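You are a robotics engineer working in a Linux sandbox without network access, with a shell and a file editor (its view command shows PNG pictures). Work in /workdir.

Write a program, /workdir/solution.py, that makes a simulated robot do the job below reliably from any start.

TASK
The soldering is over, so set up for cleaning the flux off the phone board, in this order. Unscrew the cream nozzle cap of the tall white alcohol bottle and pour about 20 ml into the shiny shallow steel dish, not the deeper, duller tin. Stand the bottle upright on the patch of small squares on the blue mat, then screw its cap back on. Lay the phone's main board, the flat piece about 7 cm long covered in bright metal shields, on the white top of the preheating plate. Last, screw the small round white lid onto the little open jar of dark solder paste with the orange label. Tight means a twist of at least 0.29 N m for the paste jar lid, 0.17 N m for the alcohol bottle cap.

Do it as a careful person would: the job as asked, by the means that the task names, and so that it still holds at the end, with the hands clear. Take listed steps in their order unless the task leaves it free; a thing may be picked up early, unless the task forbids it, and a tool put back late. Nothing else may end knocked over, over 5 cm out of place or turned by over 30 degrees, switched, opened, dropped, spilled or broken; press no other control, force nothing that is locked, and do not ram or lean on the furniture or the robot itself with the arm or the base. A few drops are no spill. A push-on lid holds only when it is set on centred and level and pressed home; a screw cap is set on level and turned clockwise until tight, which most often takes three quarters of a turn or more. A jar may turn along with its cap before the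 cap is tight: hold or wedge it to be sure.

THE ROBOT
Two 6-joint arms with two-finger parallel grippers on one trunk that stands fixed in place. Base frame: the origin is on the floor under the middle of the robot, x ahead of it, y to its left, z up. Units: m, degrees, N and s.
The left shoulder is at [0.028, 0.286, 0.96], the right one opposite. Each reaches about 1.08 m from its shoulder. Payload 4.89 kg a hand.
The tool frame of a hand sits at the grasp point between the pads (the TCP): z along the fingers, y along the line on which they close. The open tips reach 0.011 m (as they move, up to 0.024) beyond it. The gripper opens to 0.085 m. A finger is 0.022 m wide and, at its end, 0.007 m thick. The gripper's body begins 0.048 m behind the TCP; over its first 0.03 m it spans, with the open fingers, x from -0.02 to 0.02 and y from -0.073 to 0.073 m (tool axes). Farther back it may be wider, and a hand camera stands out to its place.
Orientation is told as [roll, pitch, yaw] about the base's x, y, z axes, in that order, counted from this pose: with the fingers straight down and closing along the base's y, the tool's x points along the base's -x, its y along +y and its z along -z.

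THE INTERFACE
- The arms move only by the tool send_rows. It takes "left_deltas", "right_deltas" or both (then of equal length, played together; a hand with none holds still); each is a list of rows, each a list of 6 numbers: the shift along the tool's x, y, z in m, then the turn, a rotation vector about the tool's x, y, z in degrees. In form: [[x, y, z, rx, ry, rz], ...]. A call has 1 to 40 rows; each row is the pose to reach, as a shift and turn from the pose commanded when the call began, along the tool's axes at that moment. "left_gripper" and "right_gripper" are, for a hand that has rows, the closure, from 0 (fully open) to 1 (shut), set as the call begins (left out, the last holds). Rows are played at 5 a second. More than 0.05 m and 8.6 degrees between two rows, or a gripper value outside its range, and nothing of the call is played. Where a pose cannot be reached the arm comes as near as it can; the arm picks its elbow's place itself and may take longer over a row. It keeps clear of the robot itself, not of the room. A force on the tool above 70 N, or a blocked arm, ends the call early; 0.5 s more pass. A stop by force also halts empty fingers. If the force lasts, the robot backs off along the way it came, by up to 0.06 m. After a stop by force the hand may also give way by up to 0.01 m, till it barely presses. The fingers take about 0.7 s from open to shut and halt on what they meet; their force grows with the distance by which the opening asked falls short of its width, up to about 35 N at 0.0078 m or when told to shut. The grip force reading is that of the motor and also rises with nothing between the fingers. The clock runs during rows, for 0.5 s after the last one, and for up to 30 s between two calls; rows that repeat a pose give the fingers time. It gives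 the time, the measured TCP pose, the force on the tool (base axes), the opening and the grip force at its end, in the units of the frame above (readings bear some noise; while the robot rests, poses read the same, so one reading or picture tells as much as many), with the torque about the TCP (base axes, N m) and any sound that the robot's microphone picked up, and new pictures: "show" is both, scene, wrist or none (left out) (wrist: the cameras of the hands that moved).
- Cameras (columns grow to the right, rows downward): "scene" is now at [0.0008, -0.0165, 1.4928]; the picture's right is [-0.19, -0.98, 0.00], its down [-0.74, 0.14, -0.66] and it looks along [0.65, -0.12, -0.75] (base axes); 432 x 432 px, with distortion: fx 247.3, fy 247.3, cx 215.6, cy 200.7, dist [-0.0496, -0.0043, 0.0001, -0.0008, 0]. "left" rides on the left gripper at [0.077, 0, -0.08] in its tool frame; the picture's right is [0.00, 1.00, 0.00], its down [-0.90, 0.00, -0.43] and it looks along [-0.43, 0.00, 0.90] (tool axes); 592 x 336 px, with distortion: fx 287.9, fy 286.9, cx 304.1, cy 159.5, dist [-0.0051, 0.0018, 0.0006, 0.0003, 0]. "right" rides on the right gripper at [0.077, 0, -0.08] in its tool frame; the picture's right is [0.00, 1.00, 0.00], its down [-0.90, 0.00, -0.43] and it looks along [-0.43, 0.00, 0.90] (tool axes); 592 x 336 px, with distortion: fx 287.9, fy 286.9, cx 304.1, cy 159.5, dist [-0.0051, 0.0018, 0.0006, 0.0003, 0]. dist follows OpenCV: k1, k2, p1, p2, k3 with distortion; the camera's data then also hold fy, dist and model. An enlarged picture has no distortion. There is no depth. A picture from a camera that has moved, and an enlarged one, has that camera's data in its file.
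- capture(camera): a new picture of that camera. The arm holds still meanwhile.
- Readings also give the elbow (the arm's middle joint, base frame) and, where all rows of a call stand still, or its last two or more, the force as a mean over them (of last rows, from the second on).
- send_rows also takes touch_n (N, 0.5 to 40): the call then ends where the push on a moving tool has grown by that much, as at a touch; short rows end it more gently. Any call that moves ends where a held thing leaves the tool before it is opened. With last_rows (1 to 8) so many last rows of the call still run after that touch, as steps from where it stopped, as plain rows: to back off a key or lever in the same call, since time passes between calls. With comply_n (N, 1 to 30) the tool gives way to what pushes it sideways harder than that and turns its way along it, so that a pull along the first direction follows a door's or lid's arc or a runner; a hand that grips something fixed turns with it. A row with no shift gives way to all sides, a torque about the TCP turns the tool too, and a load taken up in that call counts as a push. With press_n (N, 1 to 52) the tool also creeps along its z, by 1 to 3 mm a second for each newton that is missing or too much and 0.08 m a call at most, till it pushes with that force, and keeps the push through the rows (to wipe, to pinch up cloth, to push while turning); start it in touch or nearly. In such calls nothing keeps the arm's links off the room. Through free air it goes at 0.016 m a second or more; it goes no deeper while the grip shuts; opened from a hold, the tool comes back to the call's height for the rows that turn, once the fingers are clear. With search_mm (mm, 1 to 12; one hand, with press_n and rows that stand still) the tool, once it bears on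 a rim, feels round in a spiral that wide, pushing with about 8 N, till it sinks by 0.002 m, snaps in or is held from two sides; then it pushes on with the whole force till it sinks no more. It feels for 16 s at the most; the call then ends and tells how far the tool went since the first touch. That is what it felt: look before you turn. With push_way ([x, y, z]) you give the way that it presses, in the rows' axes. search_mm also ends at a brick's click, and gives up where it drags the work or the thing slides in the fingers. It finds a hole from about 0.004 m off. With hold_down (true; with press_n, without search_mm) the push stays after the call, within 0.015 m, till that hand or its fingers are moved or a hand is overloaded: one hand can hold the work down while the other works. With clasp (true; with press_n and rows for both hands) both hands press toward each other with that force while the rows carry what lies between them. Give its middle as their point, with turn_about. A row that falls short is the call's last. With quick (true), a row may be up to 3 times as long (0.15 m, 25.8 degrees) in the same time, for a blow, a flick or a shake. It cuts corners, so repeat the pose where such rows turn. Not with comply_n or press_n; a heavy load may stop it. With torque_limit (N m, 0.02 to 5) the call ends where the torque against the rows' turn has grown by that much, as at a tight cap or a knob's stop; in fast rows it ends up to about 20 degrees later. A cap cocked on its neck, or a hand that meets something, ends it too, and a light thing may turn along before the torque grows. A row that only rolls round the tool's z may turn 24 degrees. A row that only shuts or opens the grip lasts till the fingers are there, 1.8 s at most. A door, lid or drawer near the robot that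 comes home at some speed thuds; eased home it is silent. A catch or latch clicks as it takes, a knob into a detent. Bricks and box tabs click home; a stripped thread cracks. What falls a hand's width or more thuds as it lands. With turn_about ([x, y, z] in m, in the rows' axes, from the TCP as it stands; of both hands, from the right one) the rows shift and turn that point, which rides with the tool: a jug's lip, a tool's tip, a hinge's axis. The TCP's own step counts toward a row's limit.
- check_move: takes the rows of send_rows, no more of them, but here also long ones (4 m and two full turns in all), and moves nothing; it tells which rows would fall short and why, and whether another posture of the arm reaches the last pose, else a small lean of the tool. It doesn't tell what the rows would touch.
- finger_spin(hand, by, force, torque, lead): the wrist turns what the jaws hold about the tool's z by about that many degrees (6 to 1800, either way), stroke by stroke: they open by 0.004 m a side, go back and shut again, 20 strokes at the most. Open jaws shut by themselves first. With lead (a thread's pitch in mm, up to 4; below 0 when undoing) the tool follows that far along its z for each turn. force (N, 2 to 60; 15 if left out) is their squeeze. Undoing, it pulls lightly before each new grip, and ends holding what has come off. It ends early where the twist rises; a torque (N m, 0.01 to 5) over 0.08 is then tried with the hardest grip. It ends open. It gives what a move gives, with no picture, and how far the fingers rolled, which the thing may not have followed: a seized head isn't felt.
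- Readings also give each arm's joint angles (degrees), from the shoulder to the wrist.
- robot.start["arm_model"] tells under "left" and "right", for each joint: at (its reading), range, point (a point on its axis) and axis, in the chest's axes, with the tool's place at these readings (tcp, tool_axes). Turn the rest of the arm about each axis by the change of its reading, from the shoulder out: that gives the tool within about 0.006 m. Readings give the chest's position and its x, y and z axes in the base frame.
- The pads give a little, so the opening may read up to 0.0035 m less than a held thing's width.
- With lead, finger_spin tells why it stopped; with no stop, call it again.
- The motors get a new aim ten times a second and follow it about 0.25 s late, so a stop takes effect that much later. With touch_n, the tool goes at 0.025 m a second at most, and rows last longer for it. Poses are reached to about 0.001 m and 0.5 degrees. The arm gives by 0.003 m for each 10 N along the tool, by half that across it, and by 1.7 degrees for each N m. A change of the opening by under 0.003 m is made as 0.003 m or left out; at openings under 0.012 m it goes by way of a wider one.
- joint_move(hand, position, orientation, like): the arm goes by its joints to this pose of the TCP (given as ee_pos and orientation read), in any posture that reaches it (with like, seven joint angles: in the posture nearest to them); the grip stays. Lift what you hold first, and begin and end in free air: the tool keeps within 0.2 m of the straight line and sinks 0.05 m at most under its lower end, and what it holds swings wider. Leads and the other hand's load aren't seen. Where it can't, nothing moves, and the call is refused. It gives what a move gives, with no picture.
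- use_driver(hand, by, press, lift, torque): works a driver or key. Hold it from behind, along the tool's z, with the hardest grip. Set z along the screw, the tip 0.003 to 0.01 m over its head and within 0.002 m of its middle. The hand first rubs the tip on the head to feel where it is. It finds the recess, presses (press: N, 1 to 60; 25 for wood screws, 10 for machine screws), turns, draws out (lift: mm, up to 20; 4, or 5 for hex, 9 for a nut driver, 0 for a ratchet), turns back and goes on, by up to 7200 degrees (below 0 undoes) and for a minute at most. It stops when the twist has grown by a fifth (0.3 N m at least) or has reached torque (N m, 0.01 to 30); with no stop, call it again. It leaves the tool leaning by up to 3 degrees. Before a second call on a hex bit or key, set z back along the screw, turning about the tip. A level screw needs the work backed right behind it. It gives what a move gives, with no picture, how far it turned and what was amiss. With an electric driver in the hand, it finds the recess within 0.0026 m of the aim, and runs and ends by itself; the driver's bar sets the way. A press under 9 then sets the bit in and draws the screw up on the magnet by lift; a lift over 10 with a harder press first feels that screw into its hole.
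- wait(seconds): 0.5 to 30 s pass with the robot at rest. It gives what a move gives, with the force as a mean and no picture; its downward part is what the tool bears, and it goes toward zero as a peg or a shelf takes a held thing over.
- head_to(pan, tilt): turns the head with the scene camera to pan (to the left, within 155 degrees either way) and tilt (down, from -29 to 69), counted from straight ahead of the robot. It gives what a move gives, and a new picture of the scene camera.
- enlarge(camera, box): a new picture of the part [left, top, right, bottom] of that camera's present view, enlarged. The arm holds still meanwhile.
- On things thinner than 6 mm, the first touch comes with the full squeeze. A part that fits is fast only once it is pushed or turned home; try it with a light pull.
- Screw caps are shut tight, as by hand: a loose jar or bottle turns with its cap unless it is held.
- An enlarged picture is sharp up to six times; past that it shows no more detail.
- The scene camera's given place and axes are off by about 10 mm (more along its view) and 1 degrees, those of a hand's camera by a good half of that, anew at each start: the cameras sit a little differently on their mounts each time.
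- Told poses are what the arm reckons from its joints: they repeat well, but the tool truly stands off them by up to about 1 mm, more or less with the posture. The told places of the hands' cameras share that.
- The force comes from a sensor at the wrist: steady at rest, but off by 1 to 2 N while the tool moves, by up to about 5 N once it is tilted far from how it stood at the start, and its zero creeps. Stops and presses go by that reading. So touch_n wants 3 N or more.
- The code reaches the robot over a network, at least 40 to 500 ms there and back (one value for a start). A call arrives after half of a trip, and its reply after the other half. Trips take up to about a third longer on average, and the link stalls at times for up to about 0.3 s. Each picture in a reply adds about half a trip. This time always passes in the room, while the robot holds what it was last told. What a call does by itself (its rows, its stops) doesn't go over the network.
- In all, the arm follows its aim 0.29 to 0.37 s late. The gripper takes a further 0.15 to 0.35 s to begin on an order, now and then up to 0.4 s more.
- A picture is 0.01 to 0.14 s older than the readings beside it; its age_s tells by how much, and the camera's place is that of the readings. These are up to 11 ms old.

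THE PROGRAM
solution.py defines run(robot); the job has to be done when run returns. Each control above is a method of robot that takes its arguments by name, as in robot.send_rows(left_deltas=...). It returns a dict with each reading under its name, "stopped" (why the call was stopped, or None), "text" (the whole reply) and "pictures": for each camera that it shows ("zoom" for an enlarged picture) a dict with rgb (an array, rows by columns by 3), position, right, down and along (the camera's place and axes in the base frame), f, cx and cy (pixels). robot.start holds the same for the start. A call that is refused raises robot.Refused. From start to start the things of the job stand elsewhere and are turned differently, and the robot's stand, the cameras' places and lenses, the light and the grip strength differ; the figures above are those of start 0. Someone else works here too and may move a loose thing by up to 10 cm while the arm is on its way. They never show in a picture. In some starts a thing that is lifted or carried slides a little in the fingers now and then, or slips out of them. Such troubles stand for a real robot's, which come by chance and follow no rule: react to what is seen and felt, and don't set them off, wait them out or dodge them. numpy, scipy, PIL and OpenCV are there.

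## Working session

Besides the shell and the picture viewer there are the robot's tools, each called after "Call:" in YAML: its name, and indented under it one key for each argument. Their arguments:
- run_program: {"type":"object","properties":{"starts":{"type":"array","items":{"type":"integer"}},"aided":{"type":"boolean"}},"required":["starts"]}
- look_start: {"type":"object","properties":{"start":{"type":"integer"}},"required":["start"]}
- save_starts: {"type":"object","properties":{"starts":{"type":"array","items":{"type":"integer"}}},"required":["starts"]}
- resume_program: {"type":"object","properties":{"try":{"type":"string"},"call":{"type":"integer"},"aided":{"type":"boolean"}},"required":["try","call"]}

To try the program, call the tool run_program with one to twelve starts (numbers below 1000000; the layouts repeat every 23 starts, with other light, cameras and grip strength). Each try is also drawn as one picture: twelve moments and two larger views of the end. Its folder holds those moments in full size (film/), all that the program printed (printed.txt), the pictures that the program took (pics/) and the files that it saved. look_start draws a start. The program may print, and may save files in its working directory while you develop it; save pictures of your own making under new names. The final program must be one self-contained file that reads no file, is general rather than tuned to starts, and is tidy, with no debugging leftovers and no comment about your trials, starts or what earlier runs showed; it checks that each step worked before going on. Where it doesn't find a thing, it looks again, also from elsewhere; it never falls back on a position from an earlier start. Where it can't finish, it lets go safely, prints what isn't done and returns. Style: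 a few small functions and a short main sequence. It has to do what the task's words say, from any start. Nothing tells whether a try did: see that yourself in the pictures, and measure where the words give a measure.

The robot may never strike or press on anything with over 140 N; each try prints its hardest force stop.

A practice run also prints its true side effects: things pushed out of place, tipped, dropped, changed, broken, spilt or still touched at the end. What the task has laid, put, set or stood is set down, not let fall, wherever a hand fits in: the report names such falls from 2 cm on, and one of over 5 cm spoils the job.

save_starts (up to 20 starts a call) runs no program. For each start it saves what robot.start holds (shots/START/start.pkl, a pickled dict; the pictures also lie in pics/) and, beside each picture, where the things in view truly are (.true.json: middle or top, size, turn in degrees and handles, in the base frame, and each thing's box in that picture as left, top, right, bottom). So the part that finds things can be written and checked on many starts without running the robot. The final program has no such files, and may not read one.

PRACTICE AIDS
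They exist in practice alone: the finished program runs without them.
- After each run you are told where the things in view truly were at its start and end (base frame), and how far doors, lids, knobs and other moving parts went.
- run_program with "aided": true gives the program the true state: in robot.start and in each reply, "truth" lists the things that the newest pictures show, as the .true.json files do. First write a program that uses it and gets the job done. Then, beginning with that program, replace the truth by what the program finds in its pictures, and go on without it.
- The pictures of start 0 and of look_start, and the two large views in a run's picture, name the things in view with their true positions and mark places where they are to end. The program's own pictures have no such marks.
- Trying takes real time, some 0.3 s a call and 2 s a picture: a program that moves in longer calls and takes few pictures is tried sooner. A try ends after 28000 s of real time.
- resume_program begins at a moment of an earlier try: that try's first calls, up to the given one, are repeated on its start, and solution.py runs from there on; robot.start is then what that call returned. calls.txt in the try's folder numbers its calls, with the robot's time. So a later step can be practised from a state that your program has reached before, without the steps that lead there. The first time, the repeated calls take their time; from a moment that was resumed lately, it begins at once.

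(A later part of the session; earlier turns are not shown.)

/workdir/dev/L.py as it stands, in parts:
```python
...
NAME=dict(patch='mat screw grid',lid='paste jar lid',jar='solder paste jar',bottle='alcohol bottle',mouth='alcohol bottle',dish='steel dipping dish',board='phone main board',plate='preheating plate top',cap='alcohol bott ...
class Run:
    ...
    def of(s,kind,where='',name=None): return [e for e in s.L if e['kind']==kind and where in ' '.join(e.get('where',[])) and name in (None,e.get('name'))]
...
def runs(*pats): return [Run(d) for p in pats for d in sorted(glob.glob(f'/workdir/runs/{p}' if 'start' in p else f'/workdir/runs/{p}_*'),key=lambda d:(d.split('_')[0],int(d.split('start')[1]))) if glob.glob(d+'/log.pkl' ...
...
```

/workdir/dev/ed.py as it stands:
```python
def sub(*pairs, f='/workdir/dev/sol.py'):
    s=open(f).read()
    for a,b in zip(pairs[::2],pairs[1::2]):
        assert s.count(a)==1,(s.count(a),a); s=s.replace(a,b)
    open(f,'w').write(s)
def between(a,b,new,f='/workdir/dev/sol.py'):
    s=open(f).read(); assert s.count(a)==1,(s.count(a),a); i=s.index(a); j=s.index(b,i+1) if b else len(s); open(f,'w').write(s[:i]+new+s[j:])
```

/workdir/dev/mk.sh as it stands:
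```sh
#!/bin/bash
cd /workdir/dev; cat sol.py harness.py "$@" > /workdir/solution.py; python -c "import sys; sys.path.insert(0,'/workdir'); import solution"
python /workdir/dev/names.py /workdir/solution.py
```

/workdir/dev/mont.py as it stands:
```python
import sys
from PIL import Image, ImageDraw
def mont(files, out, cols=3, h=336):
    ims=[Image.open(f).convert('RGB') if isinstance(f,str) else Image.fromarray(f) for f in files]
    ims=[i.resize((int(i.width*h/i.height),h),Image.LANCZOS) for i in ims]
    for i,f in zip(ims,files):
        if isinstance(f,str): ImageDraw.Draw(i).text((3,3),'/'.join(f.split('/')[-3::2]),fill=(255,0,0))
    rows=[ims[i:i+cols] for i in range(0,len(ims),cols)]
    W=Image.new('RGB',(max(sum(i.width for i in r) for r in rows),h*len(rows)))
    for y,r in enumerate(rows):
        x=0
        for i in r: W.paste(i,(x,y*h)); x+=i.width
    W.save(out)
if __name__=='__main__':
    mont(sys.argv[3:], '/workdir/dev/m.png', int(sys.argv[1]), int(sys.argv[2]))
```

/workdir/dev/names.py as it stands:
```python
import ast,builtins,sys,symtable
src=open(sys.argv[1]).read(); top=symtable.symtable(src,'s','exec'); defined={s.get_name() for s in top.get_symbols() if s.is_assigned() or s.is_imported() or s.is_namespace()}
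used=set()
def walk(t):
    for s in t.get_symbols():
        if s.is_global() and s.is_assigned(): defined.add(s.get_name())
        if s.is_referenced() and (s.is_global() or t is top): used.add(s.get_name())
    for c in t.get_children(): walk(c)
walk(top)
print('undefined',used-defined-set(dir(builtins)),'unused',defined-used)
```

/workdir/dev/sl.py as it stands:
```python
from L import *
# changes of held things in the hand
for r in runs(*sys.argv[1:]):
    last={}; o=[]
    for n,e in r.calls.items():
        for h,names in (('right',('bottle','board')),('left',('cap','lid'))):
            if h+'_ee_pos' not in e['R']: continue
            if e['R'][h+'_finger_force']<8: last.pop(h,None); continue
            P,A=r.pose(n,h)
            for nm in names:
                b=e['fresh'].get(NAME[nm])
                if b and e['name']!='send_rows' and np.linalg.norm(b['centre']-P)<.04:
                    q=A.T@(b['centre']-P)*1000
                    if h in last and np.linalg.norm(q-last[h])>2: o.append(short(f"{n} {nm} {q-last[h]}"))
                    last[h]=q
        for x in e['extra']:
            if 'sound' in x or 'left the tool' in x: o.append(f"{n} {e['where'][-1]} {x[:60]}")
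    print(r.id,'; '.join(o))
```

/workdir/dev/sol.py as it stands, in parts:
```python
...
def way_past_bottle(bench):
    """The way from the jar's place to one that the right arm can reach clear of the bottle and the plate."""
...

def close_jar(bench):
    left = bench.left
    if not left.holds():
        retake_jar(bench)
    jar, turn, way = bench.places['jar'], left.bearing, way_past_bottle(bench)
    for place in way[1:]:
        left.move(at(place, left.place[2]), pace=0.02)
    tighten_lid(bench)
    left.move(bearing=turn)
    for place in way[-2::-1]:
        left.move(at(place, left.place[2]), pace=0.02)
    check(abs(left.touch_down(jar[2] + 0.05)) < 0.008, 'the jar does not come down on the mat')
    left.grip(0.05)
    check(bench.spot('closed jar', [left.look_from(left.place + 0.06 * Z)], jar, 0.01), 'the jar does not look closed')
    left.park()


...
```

```bash
cd /workdir/dev; python sl.py 033 034 035 | cut -c1-330; python L.py 035_start125 142 150 bottle | grep -v '?'; python L.py 035_start120 162 170 bottle | grep -v '?';  python L.py 035_start120 82 89 cap | grep -v '?'; python L.py 035_start121 380 400 lid | grep -E '\?|lid \[' | head -8
```

```text
033_start118 
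033_start119 
033_start120 
033_start121 
033_start122 196 cap [-1.5 -1. -1.4]
033_start123 
033_start124 91 cap [-0.8 1.7 -0.7]
033_start125 
034_start118 
034_start119 
034_start120 
034_start121 
034_start124 
034_start125 
035_start119 
035_start120 88 play:339 stopped in row 7 (left hand): the held thing left the tool; ; 97 bottle [-5.4 0.4 1.9]
035_start121 
035_start124 
035_start125 
035_start125
142 t257 stand_bottle:717 r [557.4 -124.3 855.8] [ -0.2 66.1 -109.5] F[-0.3 1.9 -0.9] Tz -0.15 w38.0/42.9 
143 t260 stand_bottle:717 move r [557.4 -124.3 855.8] [ -0.2 66.1 -109.5] F[-0.4 1.8 -0.5] Tz -0.16 w46.7/0.1 {right: 0.46} 
144 t263 stand_bottle:717 move r [557.4 -124.3 855.8] [ -0.2 66.1 -109.5] F[-0.2 1.7 -0.5] Tz -0.12 w25.5/0.1 {right: 0.69} 
145 t265 stand_bottle:707 r [557.4 -124.3 855.8] [ -0.2 66.1 -109.5] F[-0.1 1.7 -0.4] Tz -0.12 w65.7/0.1 {right: 0.24} 
146 t266 stand_bottle:707 r [557.4 -124.3 919.5] [ -0.2 66.1 -109.5] F[-0.9 1.6 -1.6] Tz -0.21 w65.7/0.1 
147 t268 stand_bottle:707 r [521.1 -217.7 919.6] [ 0.1 66.1 -111.4] F[-0.6 2.2 -1.4] Tz -0.21 w65.7/0.1 
148 t269 stand_bottle:707 r [521.2 -217.6 919.7] [ 0.1 66.1 -111.4] F[-0.2 2.1 -0.9] Tz -0.16 w65.7/0.1 
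149 t269 stand_bottle:707 look r [521.2 -217.6 919.7] [ 0.1 66.1 -111.4] F[-0.2 2.1 -0.9] Tz -0.16 w65.7/0.1 
       bottle [587. -29. 780.] -29.0 114
150 t270 stand_bottle:707 r [521. -217.6 949.3] [ -0.1 66. -111.5] F[-0.8 2.2 -1.3] Tz -0.25 w65.7/0.0 
035_start120
162 t295 pour:686 l [432.5 -92.5 970.2] [0.2 0. -0.1] F[0.7 -0.2 -0.7] Tz -0.03 w24.0/34.3 
163 t298 pour:686 move r [433.1 -309.2 870.2] [ 0. 66.1 -86.5] F[-0.1 3.6 -1.6] Tz -0.01 w47.5/0.0 {right: 0.45} 
164 t301 pour:686 move r [433.1 -309.2 870.2] [ 0. 66.1 -86.5] F[-0.2 3.6 -1.6] Tz -0.01 w26.4/0.1 {right: 0.68} 
165 t303 pour:685 r [433.1 -309.2 870.2] [ 0. 66.1 -86.5] F[0.2 3.5 -1.6] Tz 0.02 w65.5/0.0 {right: 0.24} 
166 t304 pour:685 r [432.8 -309. 920.] [ 0. 65.9 -86.5] F[-0.6 3.3 -1.9] Tz -0.09 w65.5/0.1 
167 t306 pour:685 r [438.7 -409. 920.4] [ 0.1 66.1 -86.5] F[-0.3 3.5 -1.8] Tz -0.03 w65.5/0.0 
168 t307 pour:685 r [438.8 -408.9 920.3] [ 0. 66.1 -86.5] F[-0.3 3.6 -1.8] Tz -0.03 w65.5/0.0 
169 t307 pour:685 look r [438.8 -408.9 920.3] [ 0. 66.1 -86.5] F[-0.3 3.6 -1.8] Tz -0.03 w65.5/0.0 
       bottle [ 128. -324.   20.] -88.0 90
170 t309 pour:685 r [438.8 -408.9 949.7] [ 0. 65.9 -86.5] F[-0.2 3.3 -2.1] Tz -0.04 w65.5/0.0 
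035_start120
82 t151 unscrew_cap:584 l [433.5 -89.7 872.3] [ 0.1 0.3 -41.6] F[-1.2 0.6 -0.5] Tz -0.01 w24.5/33.9 
83 t154 unscrew_cap:584 l [434.1 -90.5 880.7] [ 0.2 0.2 -41.7] F[-0.3 0.2 -0.7] Tz -0.03 w24.5/34.2 {tn: 4} 
84 t156 unscrew_cap:586 l [433.6 -90. 969.9] [ 0.2 0.2 -41.7] F[0.4 0.4 -0.7] Tz -0.02 w24.5/34.1 
85 t158 unscrew_cap:586 l [426.8 30.4 970.1] [ 0.1 0.2 -41.7] F[0.4 -0.3 -0.4] Tz -0.03 w24.5/33.5 
86 t159 unscrew_cap:586 l [426.7 30. 970.] [ 0.2 0.2 -41.7] F[0.3 -0.2 -0.5] Tz -0.01 w24.5/34.5 
87 t159 unscrew_cap:587 look r [433.5 -96.6 806.5] [-0.2 66.1 -86.6] F[-0.2 3.3 -1.7] Tz -0.01 w38.9/33.8 
       cap [427.  30. 966.] -22.0 0
88 t162 pour:686 l [469.2 69.8 970.4] [0.1 19.4 0.5] F[1.6 0.7 -0.8] Tz 0.03 w12.5/0.0 STOP 7 (left
89 t163 pour:686 r [433.5 -96.7 806.5] [-0.2 66.1 -86.6] F[-0.1 3.5 -2.] Tz -0.01 w38.9/33.8 
       lid [572. 178. 757.] -54.0 0
387 ? lid span 0.012 err [-69.1 45.2] turn 0 score 0.00 cpu 0.0
387 ? lid span 0.13 err [0.7 -0.9] turn 0 score 0.34 cpu 0.0
       lid [572. 178. 757.] -54.0 0
       lid [572. 178. 757.] -54.0 0
       lid [572. 178. 757.] -54.0 0
400 ? lid span 0.2 err [0.7 -1.7] turn 0 score 0.40 cpu 0.4
```

```bash
cd /workdir/dev; python - <<'E'
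from L import *
def w(a): return round((a+180)%360-180)
for r in runs('028','030','032','035'):
    J=[(e,e['fresh'][NAME['jar']]) for e in r.calls.values() if NAME['jar'] in e['fresh'] and e['name']=='capture']
    if not r.of('call','tighten_lid'): continue
    y0=J[0][1]['yaw']; mid=[t['yaw'] for e,t in J if 'start_lid' in ' '.join(e['where'])][-1]
    print(r.id[1:3]+r.id[9:],w(mid-y0),w(J[-1][1]['yaw']-y0),end=' | ')
print(); print(r.L[-1]['T'][NAME['patch']]); print(r.L[-1]['T'][NAME['plate']]); print(r.L[-1]['T'][NAME['bottle']])
E
```

```text
2869 -46 -46 | 2870 -53 -53 | 2872 -64 -64 | 2873 -41 -41 | 2875 -56 -56 | 2883 -48 -48 | 2886 -52 -53 | 2888 -49 -49 | 2891 -56 -56 | 3081 -55 -55 | 3085 -48 -51 | 3089 -49 -49 | 3097 -41 -42 | 3099 -52 -52 | 30100 -44 -41 | 30101 -53 -53 | 30102 -56 -56 | 30113 -56 -57 | 30114 -49 -50 | 32110 -46 -49 | 32115 -57 -58 | 32116 -46 -47 | 32117 -56 -57 | 35119 -65 -63 | 35124 -45 -43 | 
{'name': 'mat screw grid', 'top': [0.499, 0.074, 0.753], 'size': [0.09, 0.17], 'yaw': -90.0}
{'name': 'preheating plate top', 'top': [0.755, -0.16, 0.829], 'size': [0.196, 0.116], 'yaw': -90.0}
{'name': 'alcohol bottle', 'centre': [0.587, -0.029, 0.78], 'size': [0.039, 0.039, 0.106], 'yaw': -29.0, 'tilt': 114, 'foot_top_z': [0.735, 0.826]}
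```

```bash
cd /workdir/dev; python - <<'E'
from ed import *
sub('''def close_jar(bench):
    left = bench.left
''','''def close_jar(bench):
    """Tightens the lid and stands the jar back, undoing the stroke by which the lid dragged it round."""
    left = bench.left
''',"jar, turn, way = bench.places['jar'], left.bearing, way_past_bottle(bench)","jar, turn, way = bench.places['jar'], left.bearing + 45, way_past_bottle(bench)")
E
sed -i 's/jar, turn, way = bench.places\[.jar.\], left.bearing + 45, way_past_bottle(bench)/jar, way = bench.places['"'"'jar'"'"'], way_past_bottle(bench)/; s/    left.move(bearing=turn)/    left.move(bearing=off_bottle(bench, '"'"'jar'"'"') + 22)/' sol.py; grep -n "def close_jar" -A18 sol.py; ./mk.sh
```

```text
888:def close_jar(bench):
889-    """Tightens the lid and stands the jar back, undoing the stroke by which the lid dragged it round."""
890-    left = bench.left
891-    if not left.holds():
892-        retake_jar(bench)
893-    jar, way = bench.places['jar'], way_past_bottle(bench)
894-    for place in way[1:]:
895-        left.move(at(place, left.place[2]), pace=0.02)
896-    tighten_lid(bench)
897-    left.move(bearing=off_bottle(bench, 'jar') + 22)
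898-    for place in way[-2::-1]:
899-        left.move(at(place, left.place[2]), pace=0.02)
900-    check(abs(left.touch_down(jar[2] + 0.05)) < 0.008, 'the jar does not come down on the mat')
901-    left.grip(0.05)
902-    check(bench.spot('closed jar', [left.look_from(left.place + 0.06 * Z)], jar, 0.01), 'the jar does not look closed')
903-    left.park()
904-
905-
906-def look_round(bench):
undefined set() unused set()
```

Call:
run_program:
  starts: [126,127,128,129,130,131,132,133,134,135,136,137]
  aided: true

```text
start 126: the program ran to its end; ended at 614 s after 346 calls; force stops 0; side effects: none; picture: runs/036_start126/film.png
truly, at the start (base frame, m): alcohol bottle middle [0.498, -0.178, 0.803], turned 121.0 degrees; steel dipping dish middle [0.66, -0.07, 0.764], turned 79.0 degrees; mat screw grid top [0.549, 0.124, 0.753], turned -90.0 degrees; phone main board middle [0.572, -0.192, 0.751], turned 62.0 degrees; preheating plate top top [0.805, -0.11, 0.829], turned -90.0 degrees; solder paste jar middle [0.426, 0.127, 0.769], turned 35.0 degrees; scrap shield middle [0.655, -0.224, 0.755], turned 0.0 degrees; scrap tin middle [0.655, -0.21, 0.768], turned -90.0 degrees; preheating plate switch middle [0.717, -0.19, 0.775], turned to -0.0 degrees (shut 0.0, open 44.0); scrap shield middle [0.667, -0.203, 0.755], turned 120.0 degrees; alcohol bottle cap middle [0.498, -0.178, 0.865], turned 121.0 degrees; scrap shield middle [0.643, -0.203, 0.755], turned -120.0 degrees; paste jar lid middle [0.52, 0.19, 0.757], turned -90.0 degrees; phone battery middle [0.567, 0.27, 0.76], turned -91.0 degrees; plastic pry pick middle [0.495, 0.25, 0.753], turned -90.0 degrees; stencil case middle [0.462, 0.25, 0.754], turned -90.0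 degrees
truly, at the end (base frame, m): alcohol bottle middle [0.599, 0.109, 0.806], turned 133.0 degrees; steel dipping dish middle [0.66, -0.07, 0.764], turned 79.0 degrees; mat screw grid top [0.549, 0.124, 0.753], turned -90.0 degrees; phone main board middle [0.804, -0.109, 0.83], turned 89.0 degrees; preheating plate top top [0.805, -0.11, 0.829], turned -90.0 degrees; solder paste jar middle [0.428, 0.128, 0.769], turned 20.0 degrees; flux syringe middle [0.512, 0.328, 0.762], turned 118.0 degrees; used wick piece middle [0.501, 0.386, 0.753], turned -90.0 degrees; toothbrush middle [0.475, 0.417, 0.758], turned 129.0 degrees; grey screwdriver middle [0.479, 0.343, 0.761], turned 125.0 degrees; crumpled tissue middle [0.55, 0.44, 0.76]; steel spatula middle [0.558, 0.407, 0.755], turned 128.0 degrees; flux syringe cap middle [0.479, 0.31, 0.762], turned 118.0 degrees; flex cable middle [0.583, 0.339, 0.755], turned -90.0 degrees; earpiece speaker middle [0.504, 0.298, 0.754], turned -89.0 degrees; phone battery middle [0.567, 0.27, 0.76], turned -91.0 degrees
truly, parts that move: preheating plate switch turns from 0 (shut) to 44 (open) degrees: -0 at the start, -0 to -0 on the way, -0 at the end; plate temperature dial turns from 0 (shut) to 270 (open) degrees: 0 at the start, 0 to 0 on the way, 0 at the end; tweezers arm turns from 0 (shut) to 3 (open) degrees: -0 at the start, -0 to -0 on the way, -0 at the end; focus knob turns from -300 (shut) to 300 (open) degrees: -0.2 at the start, -0.2 to -0.2 on the way, -0.2 at the end
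The bench is set up.

start 127: the program ran to its end; ended at 616 s after 374 calls; force stops 0; side effects: none; picture: runs/036_start127/film.png
truly, at the start (base frame, m): alcohol bottle middle [0.45, -0.066, 0.803], turned -95.0 degrees; steel dipping dish middle [0.624, -0.066, 0.764], turned -134.0 degrees; mat screw grid top [0.549, 0.074, 0.753], turned -90.0 degrees; phone main board middle [0.514, -0.24, 0.751], turned 38.0 degrees; preheating plate top top [0.805, -0.16, 0.829], turned -90.0 degrees; solder paste jar middle [0.583, 0.093, 0.768], turned 163.0 degrees; flux syringe cap middle [0.479, 0.26, 0.762], turned 118.0 degrees; flux syringe middle [0.512, 0.278, 0.762], turned 118.0 degrees; phone battery middle [0.567, 0.22, 0.76], turned -91.0 degrees; earpiece speaker middle [0.504, 0.248, 0.754], turned -89.0 degrees; grey screwdriver middle [0.479, 0.293, 0.761], turned 125.0 degrees; plastic pry pick middle [0.495, 0.2, 0.753], turned -90.0 degrees; alcohol bottle cap middle [0.45, -0.066, 0.865], turned -95.0 degrees; opened phone middle [0.579, 0.218, 0.757], turned -91.0 degrees; stencil case middle [0.462, 0.2, 0.754], turned -90.0 degrees; paste jar lid middle [0.52, 0.14, 0.757], turned -90.0 degrees
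truly, at the end (base frame, m): alcohol bottle middle [0.493, 0.057, 0.806], turned -94.0 degrees; steel dipping dish middle [0.624, -0.066, 0.764], turned -134.0 degrees; mat screw grid top [0.549, 0.074, 0.753], turned -90.0 degrees; phone main board middle [0.804, -0.162, 0.83], turned 91.0 degrees; preheating plate top top [0.805, -0.16, 0.829], turned -90.0 degrees; solder paste jar middle [0.584, 0.143, 0.768], turned 169.0 degrees; focus knob middle [0.611, 0.624, 0.965], turned to -0.2 degrees (shut -300.0, open 300.0); crumpled tissue middle [0.55, 0.39, 0.76]; toothbrush middle [0.475, 0.367, 0.758], turned 129.0 degrees; flux syringe middle [0.512, 0.278, 0.762], turned 118.0 degrees; charging board middle [0.577, 0.314, 0.754], turned -90.0 degrees; grey screwdriver middle [0.479, 0.293, 0.761], turned 125.0 degrees; flux syringe cap middle [0.479, 0.26, 0.762], turned 118.0 degrees; flex cable middle [0.583, 0.289, 0.755], turned -90.0 degrees; board holder middle [0.51, 0.523, 0.769], turned -64.0 degrees; black screwdriver middle [0.594, 0.534, 0.768], turned -174.0 degrees
truly, parts that move: focus knob turns from -300 (shut) to 300 (open) degrees: -0.2 at the start, -0.2 to -0.2 on the way, -0.2 at the end; preheating plate switch turns from 0 (shut) to 44 (open) degrees: -0 at the start, -0 to -0 on the way, -0 at the end; tweezers arm turns from 0 (shut) to 3 (open) degrees: -0 at the start, -0 to -0 on the way, -0 at the end; plate temperature dial turns from 0 (shut) to 270 (open) degrees: 0 at the start, 0 to 0 on the way, 0 at the end
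The bench is set up.

start 128: the program ran to its end; ended at 623 s after 360 calls; force stops 0; side effects: none; picture: runs/036_start128/film.png
truly, at the start (base frame, m): alcohol bottle middle [0.527, -0.062, 0.803], turned -173.0 degrees; steel dipping dish middle [0.693, -0.05, 0.764], turned -1.0 degrees; mat screw grid top [0.599, 0.174, 0.753], turned -90.0 degrees; phone main board middle [0.53, 0.013, 0.751], turned -113.0 degrees; preheating plate top top [0.855, -0.06, 0.829], turned -90.0 degrees; solder paste jar middle [0.588, 0.149, 0.768], turned -17.0 degrees; alcohol bottle cap middle [0.527, -0.062, 0.865], turned -173.0 degrees; flex cable middle [0.633, 0.389, 0.755], turned -90.0 degrees; flux syringe middle [0.562, 0.378, 0.762], turned 118.0 degrees; coin motor middle [0.666, 0.405, 0.754], turned -90.0 degrees; dark sim tray middle [0.652, 0.435, 0.756], turned -90.0 degrees; rear camera middle [0.665, 0.425, 0.755], turned -90.0 degrees; charging board middle [0.627, 0.414, 0.754], turned -90.0 degrees; phone battery middle [0.617, 0.32, 0.76], turned -91.0 degrees; proximity sensor middle [0.684, 0.387, 0.754], turned -90.0 degrees; vibration motor middle [0.681, 0.357, 0.754], turned -90.0 degrees
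truly, at the end (base frame, m): alcohol bottle middle [0.658, 0.157, 0.806], turned -158.0 degrees; steel dipping dish middle [0.693, -0.05, 0.764], turned -1.0 degrees; mat screw grid top [0.599, 0.174, 0.753], turned -90.0 degrees; phone main board middle [0.838, -0.058, 0.83], turned 91.0 degrees; preheating plate top top [0.855, -0.06, 0.829], turned -90.0 degrees; solder paste jar middle [0.587, 0.148, 0.768], turned -23.0 degrees; grey screwdriver middle [0.528, 0.393, 0.761], turned 125.0 degrees; flux syringe cap middle [0.529, 0.36, 0.762], turned 118.0 degrees; flux syringe middle [0.562, 0.378, 0.762], turned 118.0 degrees; earpiece speaker middle [0.554, 0.348, 0.754], turned -89.0 degrees; used wick piece middle [0.551, 0.436, 0.753], turned -90.0 degrees; toothbrush middle [0.525, 0.467, 0.758], turned 129.0 degrees; stencil case middle [0.512, 0.3, 0.754], turned -90.0 degrees; plastic pry pick middle [0.545, 0.3, 0.753], turned -90.0 degrees; phone battery middle [0.617, 0.32, 0.76], turned -91.0 degrees; steel spatula middle [0.608, 0.457, 0.755], turned 128.0 degrees
truly, parts that move: plate temperature dial turns from 0 (shut) to 270 (open) degrees: 0 at the start, 0 to 0 on the way, 0 at the end; preheating plate switch turns from 0 (shut) to 44 (open) degrees: -0 at the start, -0 to -0 on the way, -0 at the end; tweezers arm turns from 0 (shut) to 3 (open) degrees: -0 at the start, -0 to -0 on the way, -0 at the end
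The bench is set up.

start 129: the program ran to its end; ended at 721 s after 395 calls; force stops 0; side effects: paste jar was pushed out of place; picture: runs/036_start129/film.png
truly, at the start (base frame, m): alcohol bottle middle [0.382, -0.08, 0.803], turned 175.0 degrees; steel dipping dish middle [0.499, -0.215, 0.764], turned 19.0 degrees; mat screw grid top [0.499, 0.124, 0.753], turned -90.0 degrees; phone main board middle [0.491, -0.118, 0.751], turned -42.0 degrees; preheating plate top top [0.755, -0.11, 0.829], turned -90.0 degrees; solder paste jar middle [0.555, 0.186, 0.768], turned 95.0 degrees; alcohol bottle cap middle [0.382, -0.08, 0.865], turned 175.0 degrees; paste jar lid middle [0.47, 0.19, 0.757], turned -90.0 degrees; marker pen middle [0.603, 0.222, 0.757], turned -1.0 degrees; phone battery middle [0.517, 0.27, 0.76], turned -91.0 degrees; opened phone middle [0.529, 0.268, 0.757], turned -91.0 degrees; marker pen cap middle [0.603, 0.272, 0.757], turned -1.0 degrees; plastic pry pick middle [0.445, 0.25, 0.753], turned -90.0 degrees; purple screwdriver middle [0.621, 0.253, 0.757], turned 2.0 degrees; tweezers arm middle [0.627, 0.261, 0.757], turned to -0.0 degrees (shut 0.0, open 3.0); tweezers middle [0.627, 0.268, 0.754], turned -177.0 degrees
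truly, at the end (base frame, m): alcohol bottle middle [0.509, 0.108, 0.806], turned 168.0 degrees; steel dipping dish middle [0.5, -0.214, 0.764], turned 19.0 degrees; mat screw grid top [0.499, 0.124, 0.753], turned -90.0 degrees; phone main board middle [0.745, -0.11, 0.83], turned 91.0 degrees; preheating plate top top [0.755, -0.11, 0.829], turned -90.0 degrees; solder paste jar middle [0.388, 0.142, 0.768], turned 161.0 degrees; charging board middle [0.527, 0.364, 0.754], turned -90.0 degrees; steel spatula middle [0.508, 0.407, 0.755], turned 128.0 degrees; flux syringe middle [0.462, 0.328, 0.762], turned 118.0 degrees; crumpled tissue middle [0.5, 0.44, 0.76]; flex cable middle [0.533, 0.339, 0.755], turned -90.0 degrees; shield plate middle [0.607, 0.403, 0.754], turned -90.0 degrees; toothbrush middle [0.425, 0.417, 0.758], turned 129.0 degrees; phone battery middle [0.517, 0.27, 0.76], turned -91.0 degrees; grey screwdriver middle [0.429, 0.343, 0.761], turned 125.0 degrees; loudspeaker module middle [0.596, 0.442, 0.754], turned -90.0 degrees
truly, parts that move: tweezers arm turns from 0 (shut) to 3 (open) degrees: -0 at the start, -0 to -0 on the way, -0 at the end; plate temperature dial turns from 0 (shut) to 270 (open) degrees: 0 at the start, 0 to 0 on the way, 0 at the end; preheating plate switch turns from 0 (shut) to 44 (open) degrees: -0 at the start, -0 to -0 on the way, -0 at the end
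Stopped: the hand could not get to the closed jar. Not done: close jar
AT 388 ['persist:41', 'close_jar:892', 'retake_jar:854', 'approach:528']

start 130: the program ran to its end; ended at 650 s after 341 calls; force stops 0; side effects: none; picture: runs/036_start130/film.png
truly, at the start (base frame, m): alcohol bottle middle [0.578, -0.015, 0.803], turned -161.0 degrees; steel dipping dish middle [0.663, -0.046, 0.764], turned 110.0 degrees; mat screw grid top [0.549, 0.174, 0.753], turned -90.0 degrees; phone main board middle [0.435, 0.076, 0.751], turned -170.0 degrees; preheating plate top top [0.805, -0.06, 0.829], turned -90.0 degrees; solder paste jar middle [0.542, 0.167, 0.768], turned 31.0 degrees; alcohol bottle cap middle [0.578, -0.015, 0.865], turned -161.0 degrees; solder mask vial middle [0.672, 0.408, 0.759], turned 1.0 degrees; marker pen cap middle [0.653, 0.322, 0.757], turned -1.0 degrees; solder mask vial cap middle [0.672, 0.418, 0.759], turned 1.0 degrees; boot lead middle [0.669, 0.408, 0.759], turned -91.0 degrees; vibration motor middle [0.631, 0.357, 0.754], turned -90.0 degrees; proximity sensor middle [0.634, 0.387, 0.754], turned -90.0 degrees; purple screwdriver middle [0.671, 0.303, 0.757], turned 2.0 degrees; tweezers arm middle [0.677, 0.311, 0.757], turned to -0.0 degrees (shut 0.0, open 3.0); tweezers middle [0.677, 0.318, 0.754], turned -177.0 degrees
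truly, at the end (base frame, m): alcohol bottle middle [0.606, 0.158, 0.806], turned -140.0 degrees; steel dipping dish middle [0.663, -0.046, 0.764], turned 110.0 degrees; mat screw grid top [0.549, 0.174, 0.753], turned -90.0 degrees; phone main board middle [0.803, -0.063, 0.83], turned 90.0 degrees; preheating plate top top [0.805, -0.06, 0.829], turned -90.0 degrees; solder paste jar middle [0.541, 0.166, 0.768], turned 28.0 degrees; flux syringe middle [0.512, 0.378, 0.762], turned 118.0 degrees; flux syringe cap middle [0.479, 0.36, 0.762], turned 118.0 degrees; grey screwdriver middle [0.479, 0.393, 0.761], turned 125.0 degrees; earpiece speaker middle [0.504, 0.348, 0.754], turned -89.0 degrees; phone battery middle [0.567, 0.32, 0.76], turned -91.0 degrees; flex cable middle [0.583, 0.389, 0.755], turned -90.0 degrees; charging board middle [0.577, 0.414, 0.754], turned -90.0 degrees; alcohol bottle cap middle [0.606, 0.158, 0.868], turned -49.0 degrees; steel spatula middle [0.558, 0.457, 0.755], turned 128.0 degrees; opened phone middle [0.579, 0.318, 0.757], turned -91.0 degrees
truly, parts that move: tweezers arm turns from 0 (shut) to 3 (open) degrees: -0 at the start, -0 to -0 on the way, -0 at the end; plate temperature dial turns from 0 (shut) to 270 (open) degrees: 0 at the start, 0 to 0 on the way, 0 at the end; preheating plate switch turns from 0 (shut) to 44 (open) degrees: -0 at the start, -0 to -0 on the way, -0 at the end
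The bench is set up.

start 131: the program ran to its end; ended at 705 s after 341 calls; force stops 0; side effects: none; picture: runs/036_start131/film.png
truly, at the start (base frame, m): alcohol bottle middle [0.54, 0.014, 0.803], turned -165.0 degrees; steel dipping dish middle [0.62, 0.029, 0.764], turned 76.0 degrees; mat screw grid top [0.549, 0.174, 0.753], turned -90.0 degrees; phone main board middle [0.45, 0.062, 0.751], turned 61.0 degrees; preheating plate top top [0.805, -0.06, 0.829], turned -90.0 degrees; solder paste jar middle [0.593, 0.179, 0.768], turned -56.0 degrees; alcohol bottle cap middle [0.54, 0.014, 0.865], turned -165.0 degrees; solder mask vial middle [0.672, 0.408, 0.759], turned 1.0 degrees; solder mask vial cap middle [0.672, 0.418, 0.759], turned 1.0 degrees; proximity sensor middle [0.634, 0.387, 0.754], turned -90.0 degrees; vibration motor middle [0.631, 0.357, 0.754], turned -90.0 degrees; boot lead middle [0.669, 0.408, 0.759], turned -91.0 degrees; coin motor middle [0.616, 0.405, 0.754], turned -90.0 degrees; marker pen cap middle [0.653, 0.322, 0.757], turned -1.0 degrees; rear camera middle [0.615, 0.425, 0.755], turned -90.0 degrees; flex cable middle [0.583, 0.389, 0.755], turned -90.0 degrees
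truly, at the end (base frame, m): alcohol bottle middle [0.493, 0.157, 0.806], turned -152.0 degrees; steel dipping dish middle [0.62, 0.029, 0.764], turned 76.0 degrees; mat screw grid top [0.549, 0.174, 0.753], turned -90.0 degrees; phone main board middle [0.805, -0.059, 0.83], turned 91.0 degrees; preheating plate top top [0.805, -0.06, 0.829], turned -90.0 degrees; solder paste jar middle [0.594, 0.18, 0.768], turned -66.0 degrees; flux syringe middle [0.512, 0.378, 0.762], turned 118.0 degrees; grey screwdriver middle [0.479, 0.393, 0.761], turned 125.0 degrees; alcohol bottle cap middle [0.493, 0.157, 0.868], turned -143.0 degrees; earpiece speaker middle [0.504, 0.348, 0.754], turned -89.0 degrees; phone battery middle [0.567, 0.32, 0.76], turned -91.0 degrees; flex cable middle [0.583, 0.389, 0.755], turned -90.0 degrees; opened phone middle [0.579, 0.318, 0.757], turned -91.0 degrees; plastic pry pick middle [0.495, 0.3, 0.753], turned -90.0 degrees; toothbrush middle [0.475, 0.467, 0.758], turned 129.0 degrees; stencil case middle [0.462, 0.3, 0.754], turned -90.0 degrees
truly, parts that move: plate temperature dial turns from 0 (shut) to 270 (open) degrees: 0 at the start, 0 to 0 on the way, 0 at the end; preheating plate switch turns from 0 (shut) to 44 (open) degrees: -0 at the start, -0 to -0 on the way, -0 at the end; tweezers arm turns from 0 (shut) to 3 (open) degrees: -0 at the start, -0 to -0 on the way, -0 at the end
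The bench is set up.

start 132: the program ran to its end; ended at 668 s after 413 calls; force stops 0; side effects: none; picture: runs/036_start132/film.png
truly, at the start (base frame, m): alcohol bottle middle [0.42, -0.054, 0.803], turned -41.0 degrees; steel dipping dish middle [0.614, -0.037, 0.764], turned 88.0 degrees; mat screw grid top [0.499, 0.124, 0.753], turned -90.0 degrees; phone main board middle [0.45, -0.13, 0.751], turned 49.0 degrees; preheating plate top top [0.755, -0.11, 0.829], turned -90.0 degrees; solder paste jar middle [0.576, 0.109, 0.768], turned 141.0 degrees; scrap tin middle [0.605, -0.21, 0.768], turned -90.0 degrees; preheating plate switch middle [0.667, -0.19, 0.775], turned to -0.0 degrees (shut 0.0, open 44.0); scrap shield middle [0.605, -0.224, 0.755], turned 0.0 degrees; scrap shield middle [0.593, -0.203, 0.755], turned -120.0 degrees; scrap shield middle [0.617, -0.203, 0.755], turned 120.0 degrees; plate temperature dial middle [0.67, -0.134, 0.779], turned to 0.0 degrees (shut 0.0, open 270.0); soldering station plug middle [0.825, 0.35, 0.792], turned -90.0 degrees; preheating plate middle [0.754, -0.11, 0.789], turned -90.0 degrees; alcohol bottle cap middle [0.42, -0.054, 0.865], turned -41.0 degrees; soldering station cord middle [0.75, 0.39, 0.766]
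truly, at the end (base frame, m): alcohol bottle middle [0.439, 0.101, 0.806], turned -34.0 degrees; steel dipping dish middle [0.614, -0.037, 0.764], turned 88.0 degrees; mat screw grid top [0.499, 0.124, 0.753], turned -90.0 degrees; phone main board middle [0.752, -0.11, 0.83], turned 91.0 degrees; preheating plate top top [0.755, -0.11, 0.829], turned -90.0 degrees; solder paste jar middle [0.577, 0.109, 0.768], turned 135.0 degrees; crumpled tissue middle [0.5, 0.44, 0.76]; flux syringe middle [0.462, 0.328, 0.762], turned 118.0 degrees; flex cable middle [0.533, 0.339, 0.755], turned -90.0 degrees; toothbrush middle [0.425, 0.417, 0.758], turned 129.0 degrees; phone battery middle [0.517, 0.27, 0.76], turned -91.0 degrees; grey screwdriver middle [0.429, 0.343, 0.761], turned 125.0 degrees; focus knob middle [0.561, 0.674, 0.965], turned to -0.2 degrees (shut -300.0, open 300.0); opened phone middle [0.529, 0.268, 0.757], turned -91.0 degrees; steel pry card middle [0.596, 0.485, 0.753], turned -89.0 degrees; pry card sleeve middle [0.636, 0.481, 0.758], turned -90.0 degrees
truly, parts that move: preheating plate switch turns from 0 (shut) to 44 (open) degrees: -0 at the start, -0 to -0 on the way, -0 at the end; plate temperature dial turns from 0 (shut) to 270 (open) degrees: 0 at the start, 0 to 0 on the way, 0 at the end; tweezers arm turns from 0 (shut) to 3 (open) degrees: -0 at the start, -0 to -0 on the way, -0 at the end; focus knob turns from -300 (shut) to 300 (open) degrees: -0.2 at the start, -0.2 to -0.2 on the way, -0.2 at the end
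The bench is set up.

start 133: the program ran to its end; ended at 661 s after 360 calls; force stops 0; side effects: none; picture: runs/036_start133/film.png
truly, at the start (base frame, m): alcohol bottle middle [0.405, -0.159, 0.803], turned -44.0 degrees; steel dipping dish middle [0.568, -0.058, 0.764], turned 68.0 degrees; mat screw grid top [0.499, 0.124, 0.753], turned -90.0 degrees; phone main board middle [0.476, -0.023, 0.751], turned 20.0 degrees; preheating plate top top [0.755, -0.11, 0.829], turned -90.0 degrees; solder paste jar middle [0.543, 0.184, 0.768], turned -131.0 degrees; alcohol bottle cap middle [0.405, -0.159, 0.865], turned -44.0 degrees; scrap tin middle [0.605, -0.21, 0.768], turned -90.0 degrees; tweezers arm middle [0.627, 0.261, 0.757], turned to -0.0 degrees (shut 0.0, open 3.0); scrap shield middle [0.605, -0.224, 0.755], turned 0.0 degrees; marker pen cap middle [0.603, 0.272, 0.757], turned -1.0 degrees; purple screwdriver middle [0.621, 0.253, 0.757], turned 2.0 degrees; tweezers middle [0.627, 0.268, 0.754], turned -177.0 degrees; marker pen middle [0.603, 0.222, 0.757], turned -1.0 degrees; iron stand middle [0.685, 0.215, 0.772], turned -90.0 degrees; scrap shield middle [0.593, -0.203, 0.755], turned -120.0 degrees
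truly, at the end (base frame, m): alcohol bottle middle [0.496, 0.107, 0.806], turned -53.0 degrees; steel dipping dish middle [0.568, -0.058, 0.764], turned 68.0 degrees; mat screw grid top [0.499, 0.124, 0.753], turned -90.0 degrees; phone main board middle [0.749, -0.112, 0.83], turned 91.0 degrees; preheating plate top top [0.755, -0.11, 0.829], turned -90.0 degrees; solder paste jar middle [0.543, 0.185, 0.768], turned -134.0 degrees; flux syringe middle [0.462, 0.328, 0.762], turned 118.0 degrees; crumpled tissue middle [0.5, 0.44, 0.76]; flex cable middle [0.533, 0.339, 0.755], turned -90.0 degrees; toothbrush middle [0.425, 0.417, 0.758], turned 129.0 degrees; phone battery middle [0.517, 0.27, 0.76], turned -91.0 degrees; grey screwdriver middle [0.428, 0.343, 0.761], turned 125.0 degrees; earpiece speaker middle [0.454, 0.298, 0.754], turned -89.0 degrees; opened phone middle [0.529, 0.268, 0.757], turned -91.0 degrees; focus knob middle [0.561, 0.674, 0.965], turned to -0.2 degrees (shut -300.0, open 300.0); marker pen cap middle [0.603, 0.272, 0.757], turned -1.0 degrees
truly, parts that move: tweezers arm turns from 0 (shut) to 3 (open) degrees: -0 at the start, -0 to -0 on the way, -0 at the end; plate temperature dial turns from 0 (shut) to 270 (open) degrees: 0 at the start, 0 to 0 on the way, 0 at the end; preheating plate switch turns from 0 (shut) to 44 (open) degrees: -0 at the start, -0 to -0 on the way, -0 at the end; focus knob turns from -300 (shut) to 300 (open) degrees: -0.2 at the start, -0.2 to -0.2 on the way, -0.2 at the end
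The bench is set up.

start 134: the program ran to its end; ended at 541 s after 295 calls; force stops 1, the hardest at 86 N; side effects: none; picture: runs/036_start134/film.png
truly, at the start (base frame, m): alcohol bottle middle [0.406, 0.025, 0.803], turned 50.0 degrees; steel dipping dish middle [0.613, 0.021, 0.764], turned 136.0 degrees; mat screw grid top [0.499, 0.124, 0.753], turned -90.0 degrees; phone main board middle [0.485, -0.114, 0.751], turned 39.0 degrees; preheating plate top top [0.755, -0.11, 0.829], turned -90.0 degrees; solder paste jar middle [0.502, 0.135, 0.768], turned 137.0 degrees; alcohol bottle cap middle [0.406, 0.025, 0.865], turned 50.0 degrees; phone battery middle [0.517, 0.27, 0.76], turned -91.0 degrees; scrap tin middle [0.605, -0.21, 0.768], turned -90.0 degrees; opened phone middle [0.529, 0.268, 0.757], turned -91.0 degrees; flux syringe middle [0.462, 0.328, 0.762], turned 118.0 degrees; paste jar lid middle [0.47, 0.19, 0.757], turned -90.0 degrees; scrap shield middle [0.593, -0.203, 0.755], turned -120.0 degrees; flux syringe cap middle [0.429, 0.31, 0.762], turned 118.0 degrees; plastic pry pick middle [0.445, 0.25, 0.753], turned -90.0 degrees; earpiece speaker middle [0.454, 0.298, 0.754], turned -89.0 degrees
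truly, at the end (base frame, m): alcohol bottle middle [0.44, 0.129, 0.806], turned 45.0 degrees; steel dipping dish middle [0.613, 0.021, 0.764], turned 136.0 degrees; phone main board middle [0.746, -0.11, 0.83], turned 91.0 degrees; preheating plate top top [0.755, -0.11, 0.829], turned -90.0 degrees; solder paste jar middle [0.502, 0.135, 0.768], turned 137.0 degrees; crumpled tissue middle [0.5, 0.44, 0.76]; charging board middle [0.527, 0.364, 0.754], turned -90.0 degrees; flux syringe middle [0.462, 0.328, 0.762], turned 118.0 degrees; flex cable middle [0.533, 0.339, 0.755], turned -90.0 degrees; toothbrush middle [0.425, 0.417, 0.758], turned 129.0 degrees; shield plate middle [0.607, 0.403, 0.754], turned -90.0 degrees; flux syringe cap middle [0.429, 0.31, 0.762], turned 118.0 degrees; grey screwdriver middle [0.429, 0.343, 0.761], turned 125.0 degrees; phone battery middle [0.517, 0.27, 0.76], turned -91.0 degrees; earpiece speaker middle [0.454, 0.298, 0.754], turned -89.0 degrees; focus knob middle [0.561, 0.674, 0.965], turned to -0.2 degrees (shut -300.0, open 300.0)
truly, parts that move: tweezers arm turns from 0 (shut) to 3 (open) degrees: -0 at the start, -0 to -0 on the way, -0 at the end; plate temperature dial turns from 0 (shut) to 270 (open) degrees: 0 at the start, 0 to 0 on the way, 0 at the end; preheating plate switch turns from 0 (shut) to 44 (open) degrees: -0 at the start, -0 to -0 on the way, -0 at the end; focus knob turns from -300 (shut) to 300 (open) degrees: -0.2 at the start, -0.2 to -0.2 on the way, -0.2 at the end
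Stopped: stopped in row 4 (left hand): the force on the tool passed its limit at 86 N (the readings are from after the stop); the commanded pose is now the measured one. Not done: start lid, close jar
AT 289 ['persist:41', 'start_lid:836', 'approach:522', 'travel:407', 'move:397', '<genexpr>:397', 'follow:388', 'play:349', 'check:35']

start 135: the program ran to its end; ended at 695 s after 375 calls; force stops 0; side effects: none; picture: runs/036_start135/film.png
truly, at the start (base frame, m): alcohol bottle middle [0.495, 0.069, 0.803], turned -172.0 degrees; steel dipping dish middle [0.617, 0.03, 0.764], turned -141.0 degrees; mat screw grid top [0.549, 0.174, 0.753], turned -90.0 degrees; phone main board middle [0.5, -0.143, 0.751], turned -58.0 degrees; preheating plate top top [0.805, -0.06, 0.829], turned -90.0 degrees; solder paste jar middle [0.436, 0.146, 0.768], turned -5.0 degrees; flux syringe middle [0.512, 0.378, 0.762], turned 118.0 degrees; phone battery middle [0.567, 0.32, 0.76], turned -91.0 degrees; flux syringe cap middle [0.479, 0.36, 0.762], turned 118.0 degrees; flex cable middle [0.583, 0.389, 0.755], turned -90.0 degrees; earpiece speaker middle [0.504, 0.348, 0.754], turned -89.0 degrees; opened phone middle [0.579, 0.318, 0.757], turned -91.0 degrees; grey screwdriver middle [0.478, 0.393, 0.761], turned 125.0 degrees; charging board middle [0.577, 0.414, 0.754], turned -90.0 degrees; coin motor middle [0.616, 0.405, 0.754], turned -90.0 degrees; dark sim tray middle [0.602, 0.435, 0.756], turned -90.0 degrees
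truly, at the end (base frame, m): alcohol bottle middle [0.597, 0.158, 0.806], turned -166.0 degrees; steel dipping dish middle [0.617, 0.03, 0.764], turned -141.0 degrees; mat screw grid top [0.549, 0.174, 0.753], turned -90.0 degrees; phone main board middle [0.797, -0.06, 0.83], turned 91.0 degrees; preheating plate top top [0.805, -0.06, 0.829], turned -90.0 degrees; solder paste jar middle [0.435, 0.145, 0.768], turned -9.0 degrees; flux syringe middle [0.512, 0.378, 0.762], turned 118.0 degrees; flux syringe cap middle [0.479, 0.36, 0.762], turned 118.0 degrees; grey screwdriver middle [0.478, 0.393, 0.761], turned 125.0 degrees; earpiece speaker middle [0.504, 0.348, 0.754], turned -89.0 degrees; phone battery middle [0.567, 0.32, 0.76], turned -91.0 degrees; used wick piece middle [0.501, 0.436, 0.753], turned -90.0 degrees; flex cable middle [0.583, 0.389, 0.755], turned -90.0 degrees; alcohol bottle cap middle [0.597, 0.158, 0.868], turned -71.0 degrees; opened phone middle [0.579, 0.318, 0.757], turned -91.0 degrees; plastic pry pick middle [0.495, 0.3, 0.753], turned -90.0 degrees
truly, parts that move: plate temperature dial turns from 0 (shut) to 270 (open) degrees: 0 at the start, 0 to 0 on the way, 0 at the end; preheating plate switch turns from 0 (shut) to 44 (open) degrees: -0 at the start, -0 to -0 on the way, -0 at the end; tweezers arm turns from 0 (shut) to 3 (open) degrees: -0 at the start, -0 to -0 on the way, -0 at the end
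The bench is set up.

start 136: the program ran to its end; ended at 685 s after 343 calls; force stops 0; side effects: none; picture: runs/036_start136/film.png
truly, at the start (base frame, m): alcohol bottle middle [0.519, -0.133, 0.803], turned -39.0 degrees; steel dipping dish middle [0.68, 0.01, 0.764], turned -10.0 degrees; mat screw grid top [0.599, 0.174, 0.753], turned -90.0 degrees; phone main board middle [0.585, -0.137, 0.751], turned 166.0 degrees; preheating plate top top [0.855, -0.06, 0.829], turned -90.0 degrees; solder paste jar middle [0.654, 0.229, 0.768], turned -141.0 degrees; alcohol bottle cap middle [0.519, -0.133, 0.865], turned -39.0 degrees; phone battery middle [0.617, 0.32, 0.76], turned -91.0 degrees; opened phone middle [0.629, 0.318, 0.757], turned -91.0 degrees; flex cable middle [0.633, 0.389, 0.755], turned -90.0 degrees; flux syringe middle [0.562, 0.378, 0.762], turned 118.0 degrees; vibration motor middle [0.681, 0.357, 0.754], turned -90.0 degrees; marker pen cap middle [0.703, 0.322, 0.757], turned -1.0 degrees; coin motor middle [0.666, 0.405, 0.754], turned -90.0 degrees; proximity sensor middle [0.684, 0.387, 0.754], turned -90.0 degrees; charging board middle [0.627, 0.414, 0.754], turned -90.0 degrees
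truly, at the end (base frame, m): alcohol bottle middle [0.602, 0.156, 0.806], turned -19.0 degrees; steel dipping dish middle [0.68, 0.01, 0.764], turned -10.0 degrees; mat screw grid top [0.599, 0.174, 0.753], turned -90.0 degrees; phone main board middle [0.845, -0.067, 0.83], turned 91.0 degrees; preheating plate top top [0.855, -0.06, 0.829], turned -90.0 degrees; solder paste jar middle [0.655, 0.23, 0.768], turned -152.0 degrees; grey screwdriver middle [0.528, 0.393, 0.761], turned 125.0 degrees; flux syringe cap middle [0.529, 0.36, 0.762], turned 118.0 degrees; flux syringe middle [0.562, 0.378, 0.762], turned 118.0 degrees; earpiece speaker middle [0.554, 0.348, 0.754], turned -89.0 degrees; toothbrush middle [0.525, 0.467, 0.758], turned 129.0 degrees; alcohol bottle cap middle [0.602, 0.156, 0.868], turned 79.0 degrees; stencil case middle [0.512, 0.3, 0.754], turned -90.0 degrees; plastic pry pick middle [0.545, 0.3, 0.753], turned -90.0 degrees; phone battery middle [0.617, 0.32, 0.76], turned -91.0 degrees; opened phone middle [0.629, 0.318, 0.757], turned -91.0 degrees
truly, parts that move: plate temperature dial turns from 0 (shut) to 270 (open) degrees: 0 at the start, 0 to 0 on the way, 0 at the end; preheating plate switch turns from 0 (shut) to 44 (open) degrees: -0 at the start, -0 to -0 on the way, -0 at the end; tweezers arm turns from 0 (shut) to 3 (open) degrees: -0 at the start, -0 to -0 on the way, -0 at the end
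The bench is set up.

start 137: the program ran to its end; ended at 649 s after 344 calls; force stops 0; side effects: none; picture: runs/036_start137/film.png
truly, at the start (base frame, m): alcohol bottle middle [0.461, -0.159, 0.803], turned 68.0 degrees; steel dipping dish middle [0.641, 0.016, 0.764], turned -156.0 degrees; mat screw grid top [0.549, 0.124, 0.753], turned -90.0 degrees; phone main board middle [0.452, -0.003, 0.751], turned -152.0 degrees; preheating plate top top [0.805, -0.11, 0.829], turned -90.0 degrees; solder paste jar middle [0.617, 0.123, 0.768], turned -82.0 degrees; paste jar lid middle [0.52, 0.19, 0.757], turned -90.0 degrees; phone battery middle [0.567, 0.27, 0.76], turned -91.0 degrees; plastic pry pick middle [0.495, 0.25, 0.753], turned -90.0 degrees; stencil case middle [0.462, 0.25, 0.754], turned -90.0 degrees; opened phone middle [0.579, 0.268, 0.757], turned -91.0 degrees; flux syringe cap middle [0.479, 0.31, 0.762], turned 118.0 degrees; earpiece speaker middle [0.504, 0.298, 0.754], turned -89.0 degrees; flux syringe middle [0.512, 0.328, 0.762], turned 118.0 degrees; grey screwdriver middle [0.479, 0.343, 0.761], turned 125.0 degrees; marker pen middle [0.653, 0.222, 0.757], turned -1.0 degrees
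truly, at the end (base frame, m): alcohol bottle middle [0.488, 0.105, 0.806], turned 70.0 degrees; steel dipping dish middle [0.641, 0.016, 0.764], turned -156.0 degrees; mat screw grid top [0.549, 0.124, 0.753], turned -90.0 degrees; phone main board middle [0.807, -0.111, 0.83], turned 91.0 degrees; preheating plate top top [0.805, -0.11, 0.829], turned -90.0 degrees; solder paste jar middle [0.617, 0.123, 0.768], turned -88.0 degrees; flux syringe middle [0.512, 0.328, 0.762], turned 118.0 degrees; grey screwdriver middle [0.479, 0.343, 0.761], turned 125.0 degrees; toothbrush middle [0.475, 0.417, 0.758], turned 129.0 degrees; crumpled tissue middle [0.55, 0.44, 0.76]; flex cable middle [0.583, 0.339, 0.755], turned -90.0 degrees; phone battery middle [0.567, 0.27, 0.76], turned -91.0 degrees; opened phone middle [0.579, 0.268, 0.757], turned -91.0 degrees; plastic pry pick middle [0.495, 0.25, 0.753], turned -90.0 degrees; focus knob middle [0.611, 0.674, 0.965], turned to -0.2 degrees (shut -300.0, open 300.0); stencil case middle [0.462, 0.25, 0.754], turned -90.0 degrees
truly, parts that move: plate temperature dial turns from 0 (shut) to 270 (open) degrees: 0 at the start, 0 to 0 on the way, 0 at the end; preheating plate switch turns from 0 (shut) to 44 (open) degrees: -0 at the start, -0 to -0 on the way, -0 at the end; tweezers arm turns from 0 (shut) to 3 (open) degrees: -0 at the start, -0 to -0 on the way, -0 at the end; focus knob turns from -300 (shut) to 300 (open) degrees: -0.2 at the start, -0.2 to -0.2 on the way, -0.2 at the end
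The bench is set up.
```

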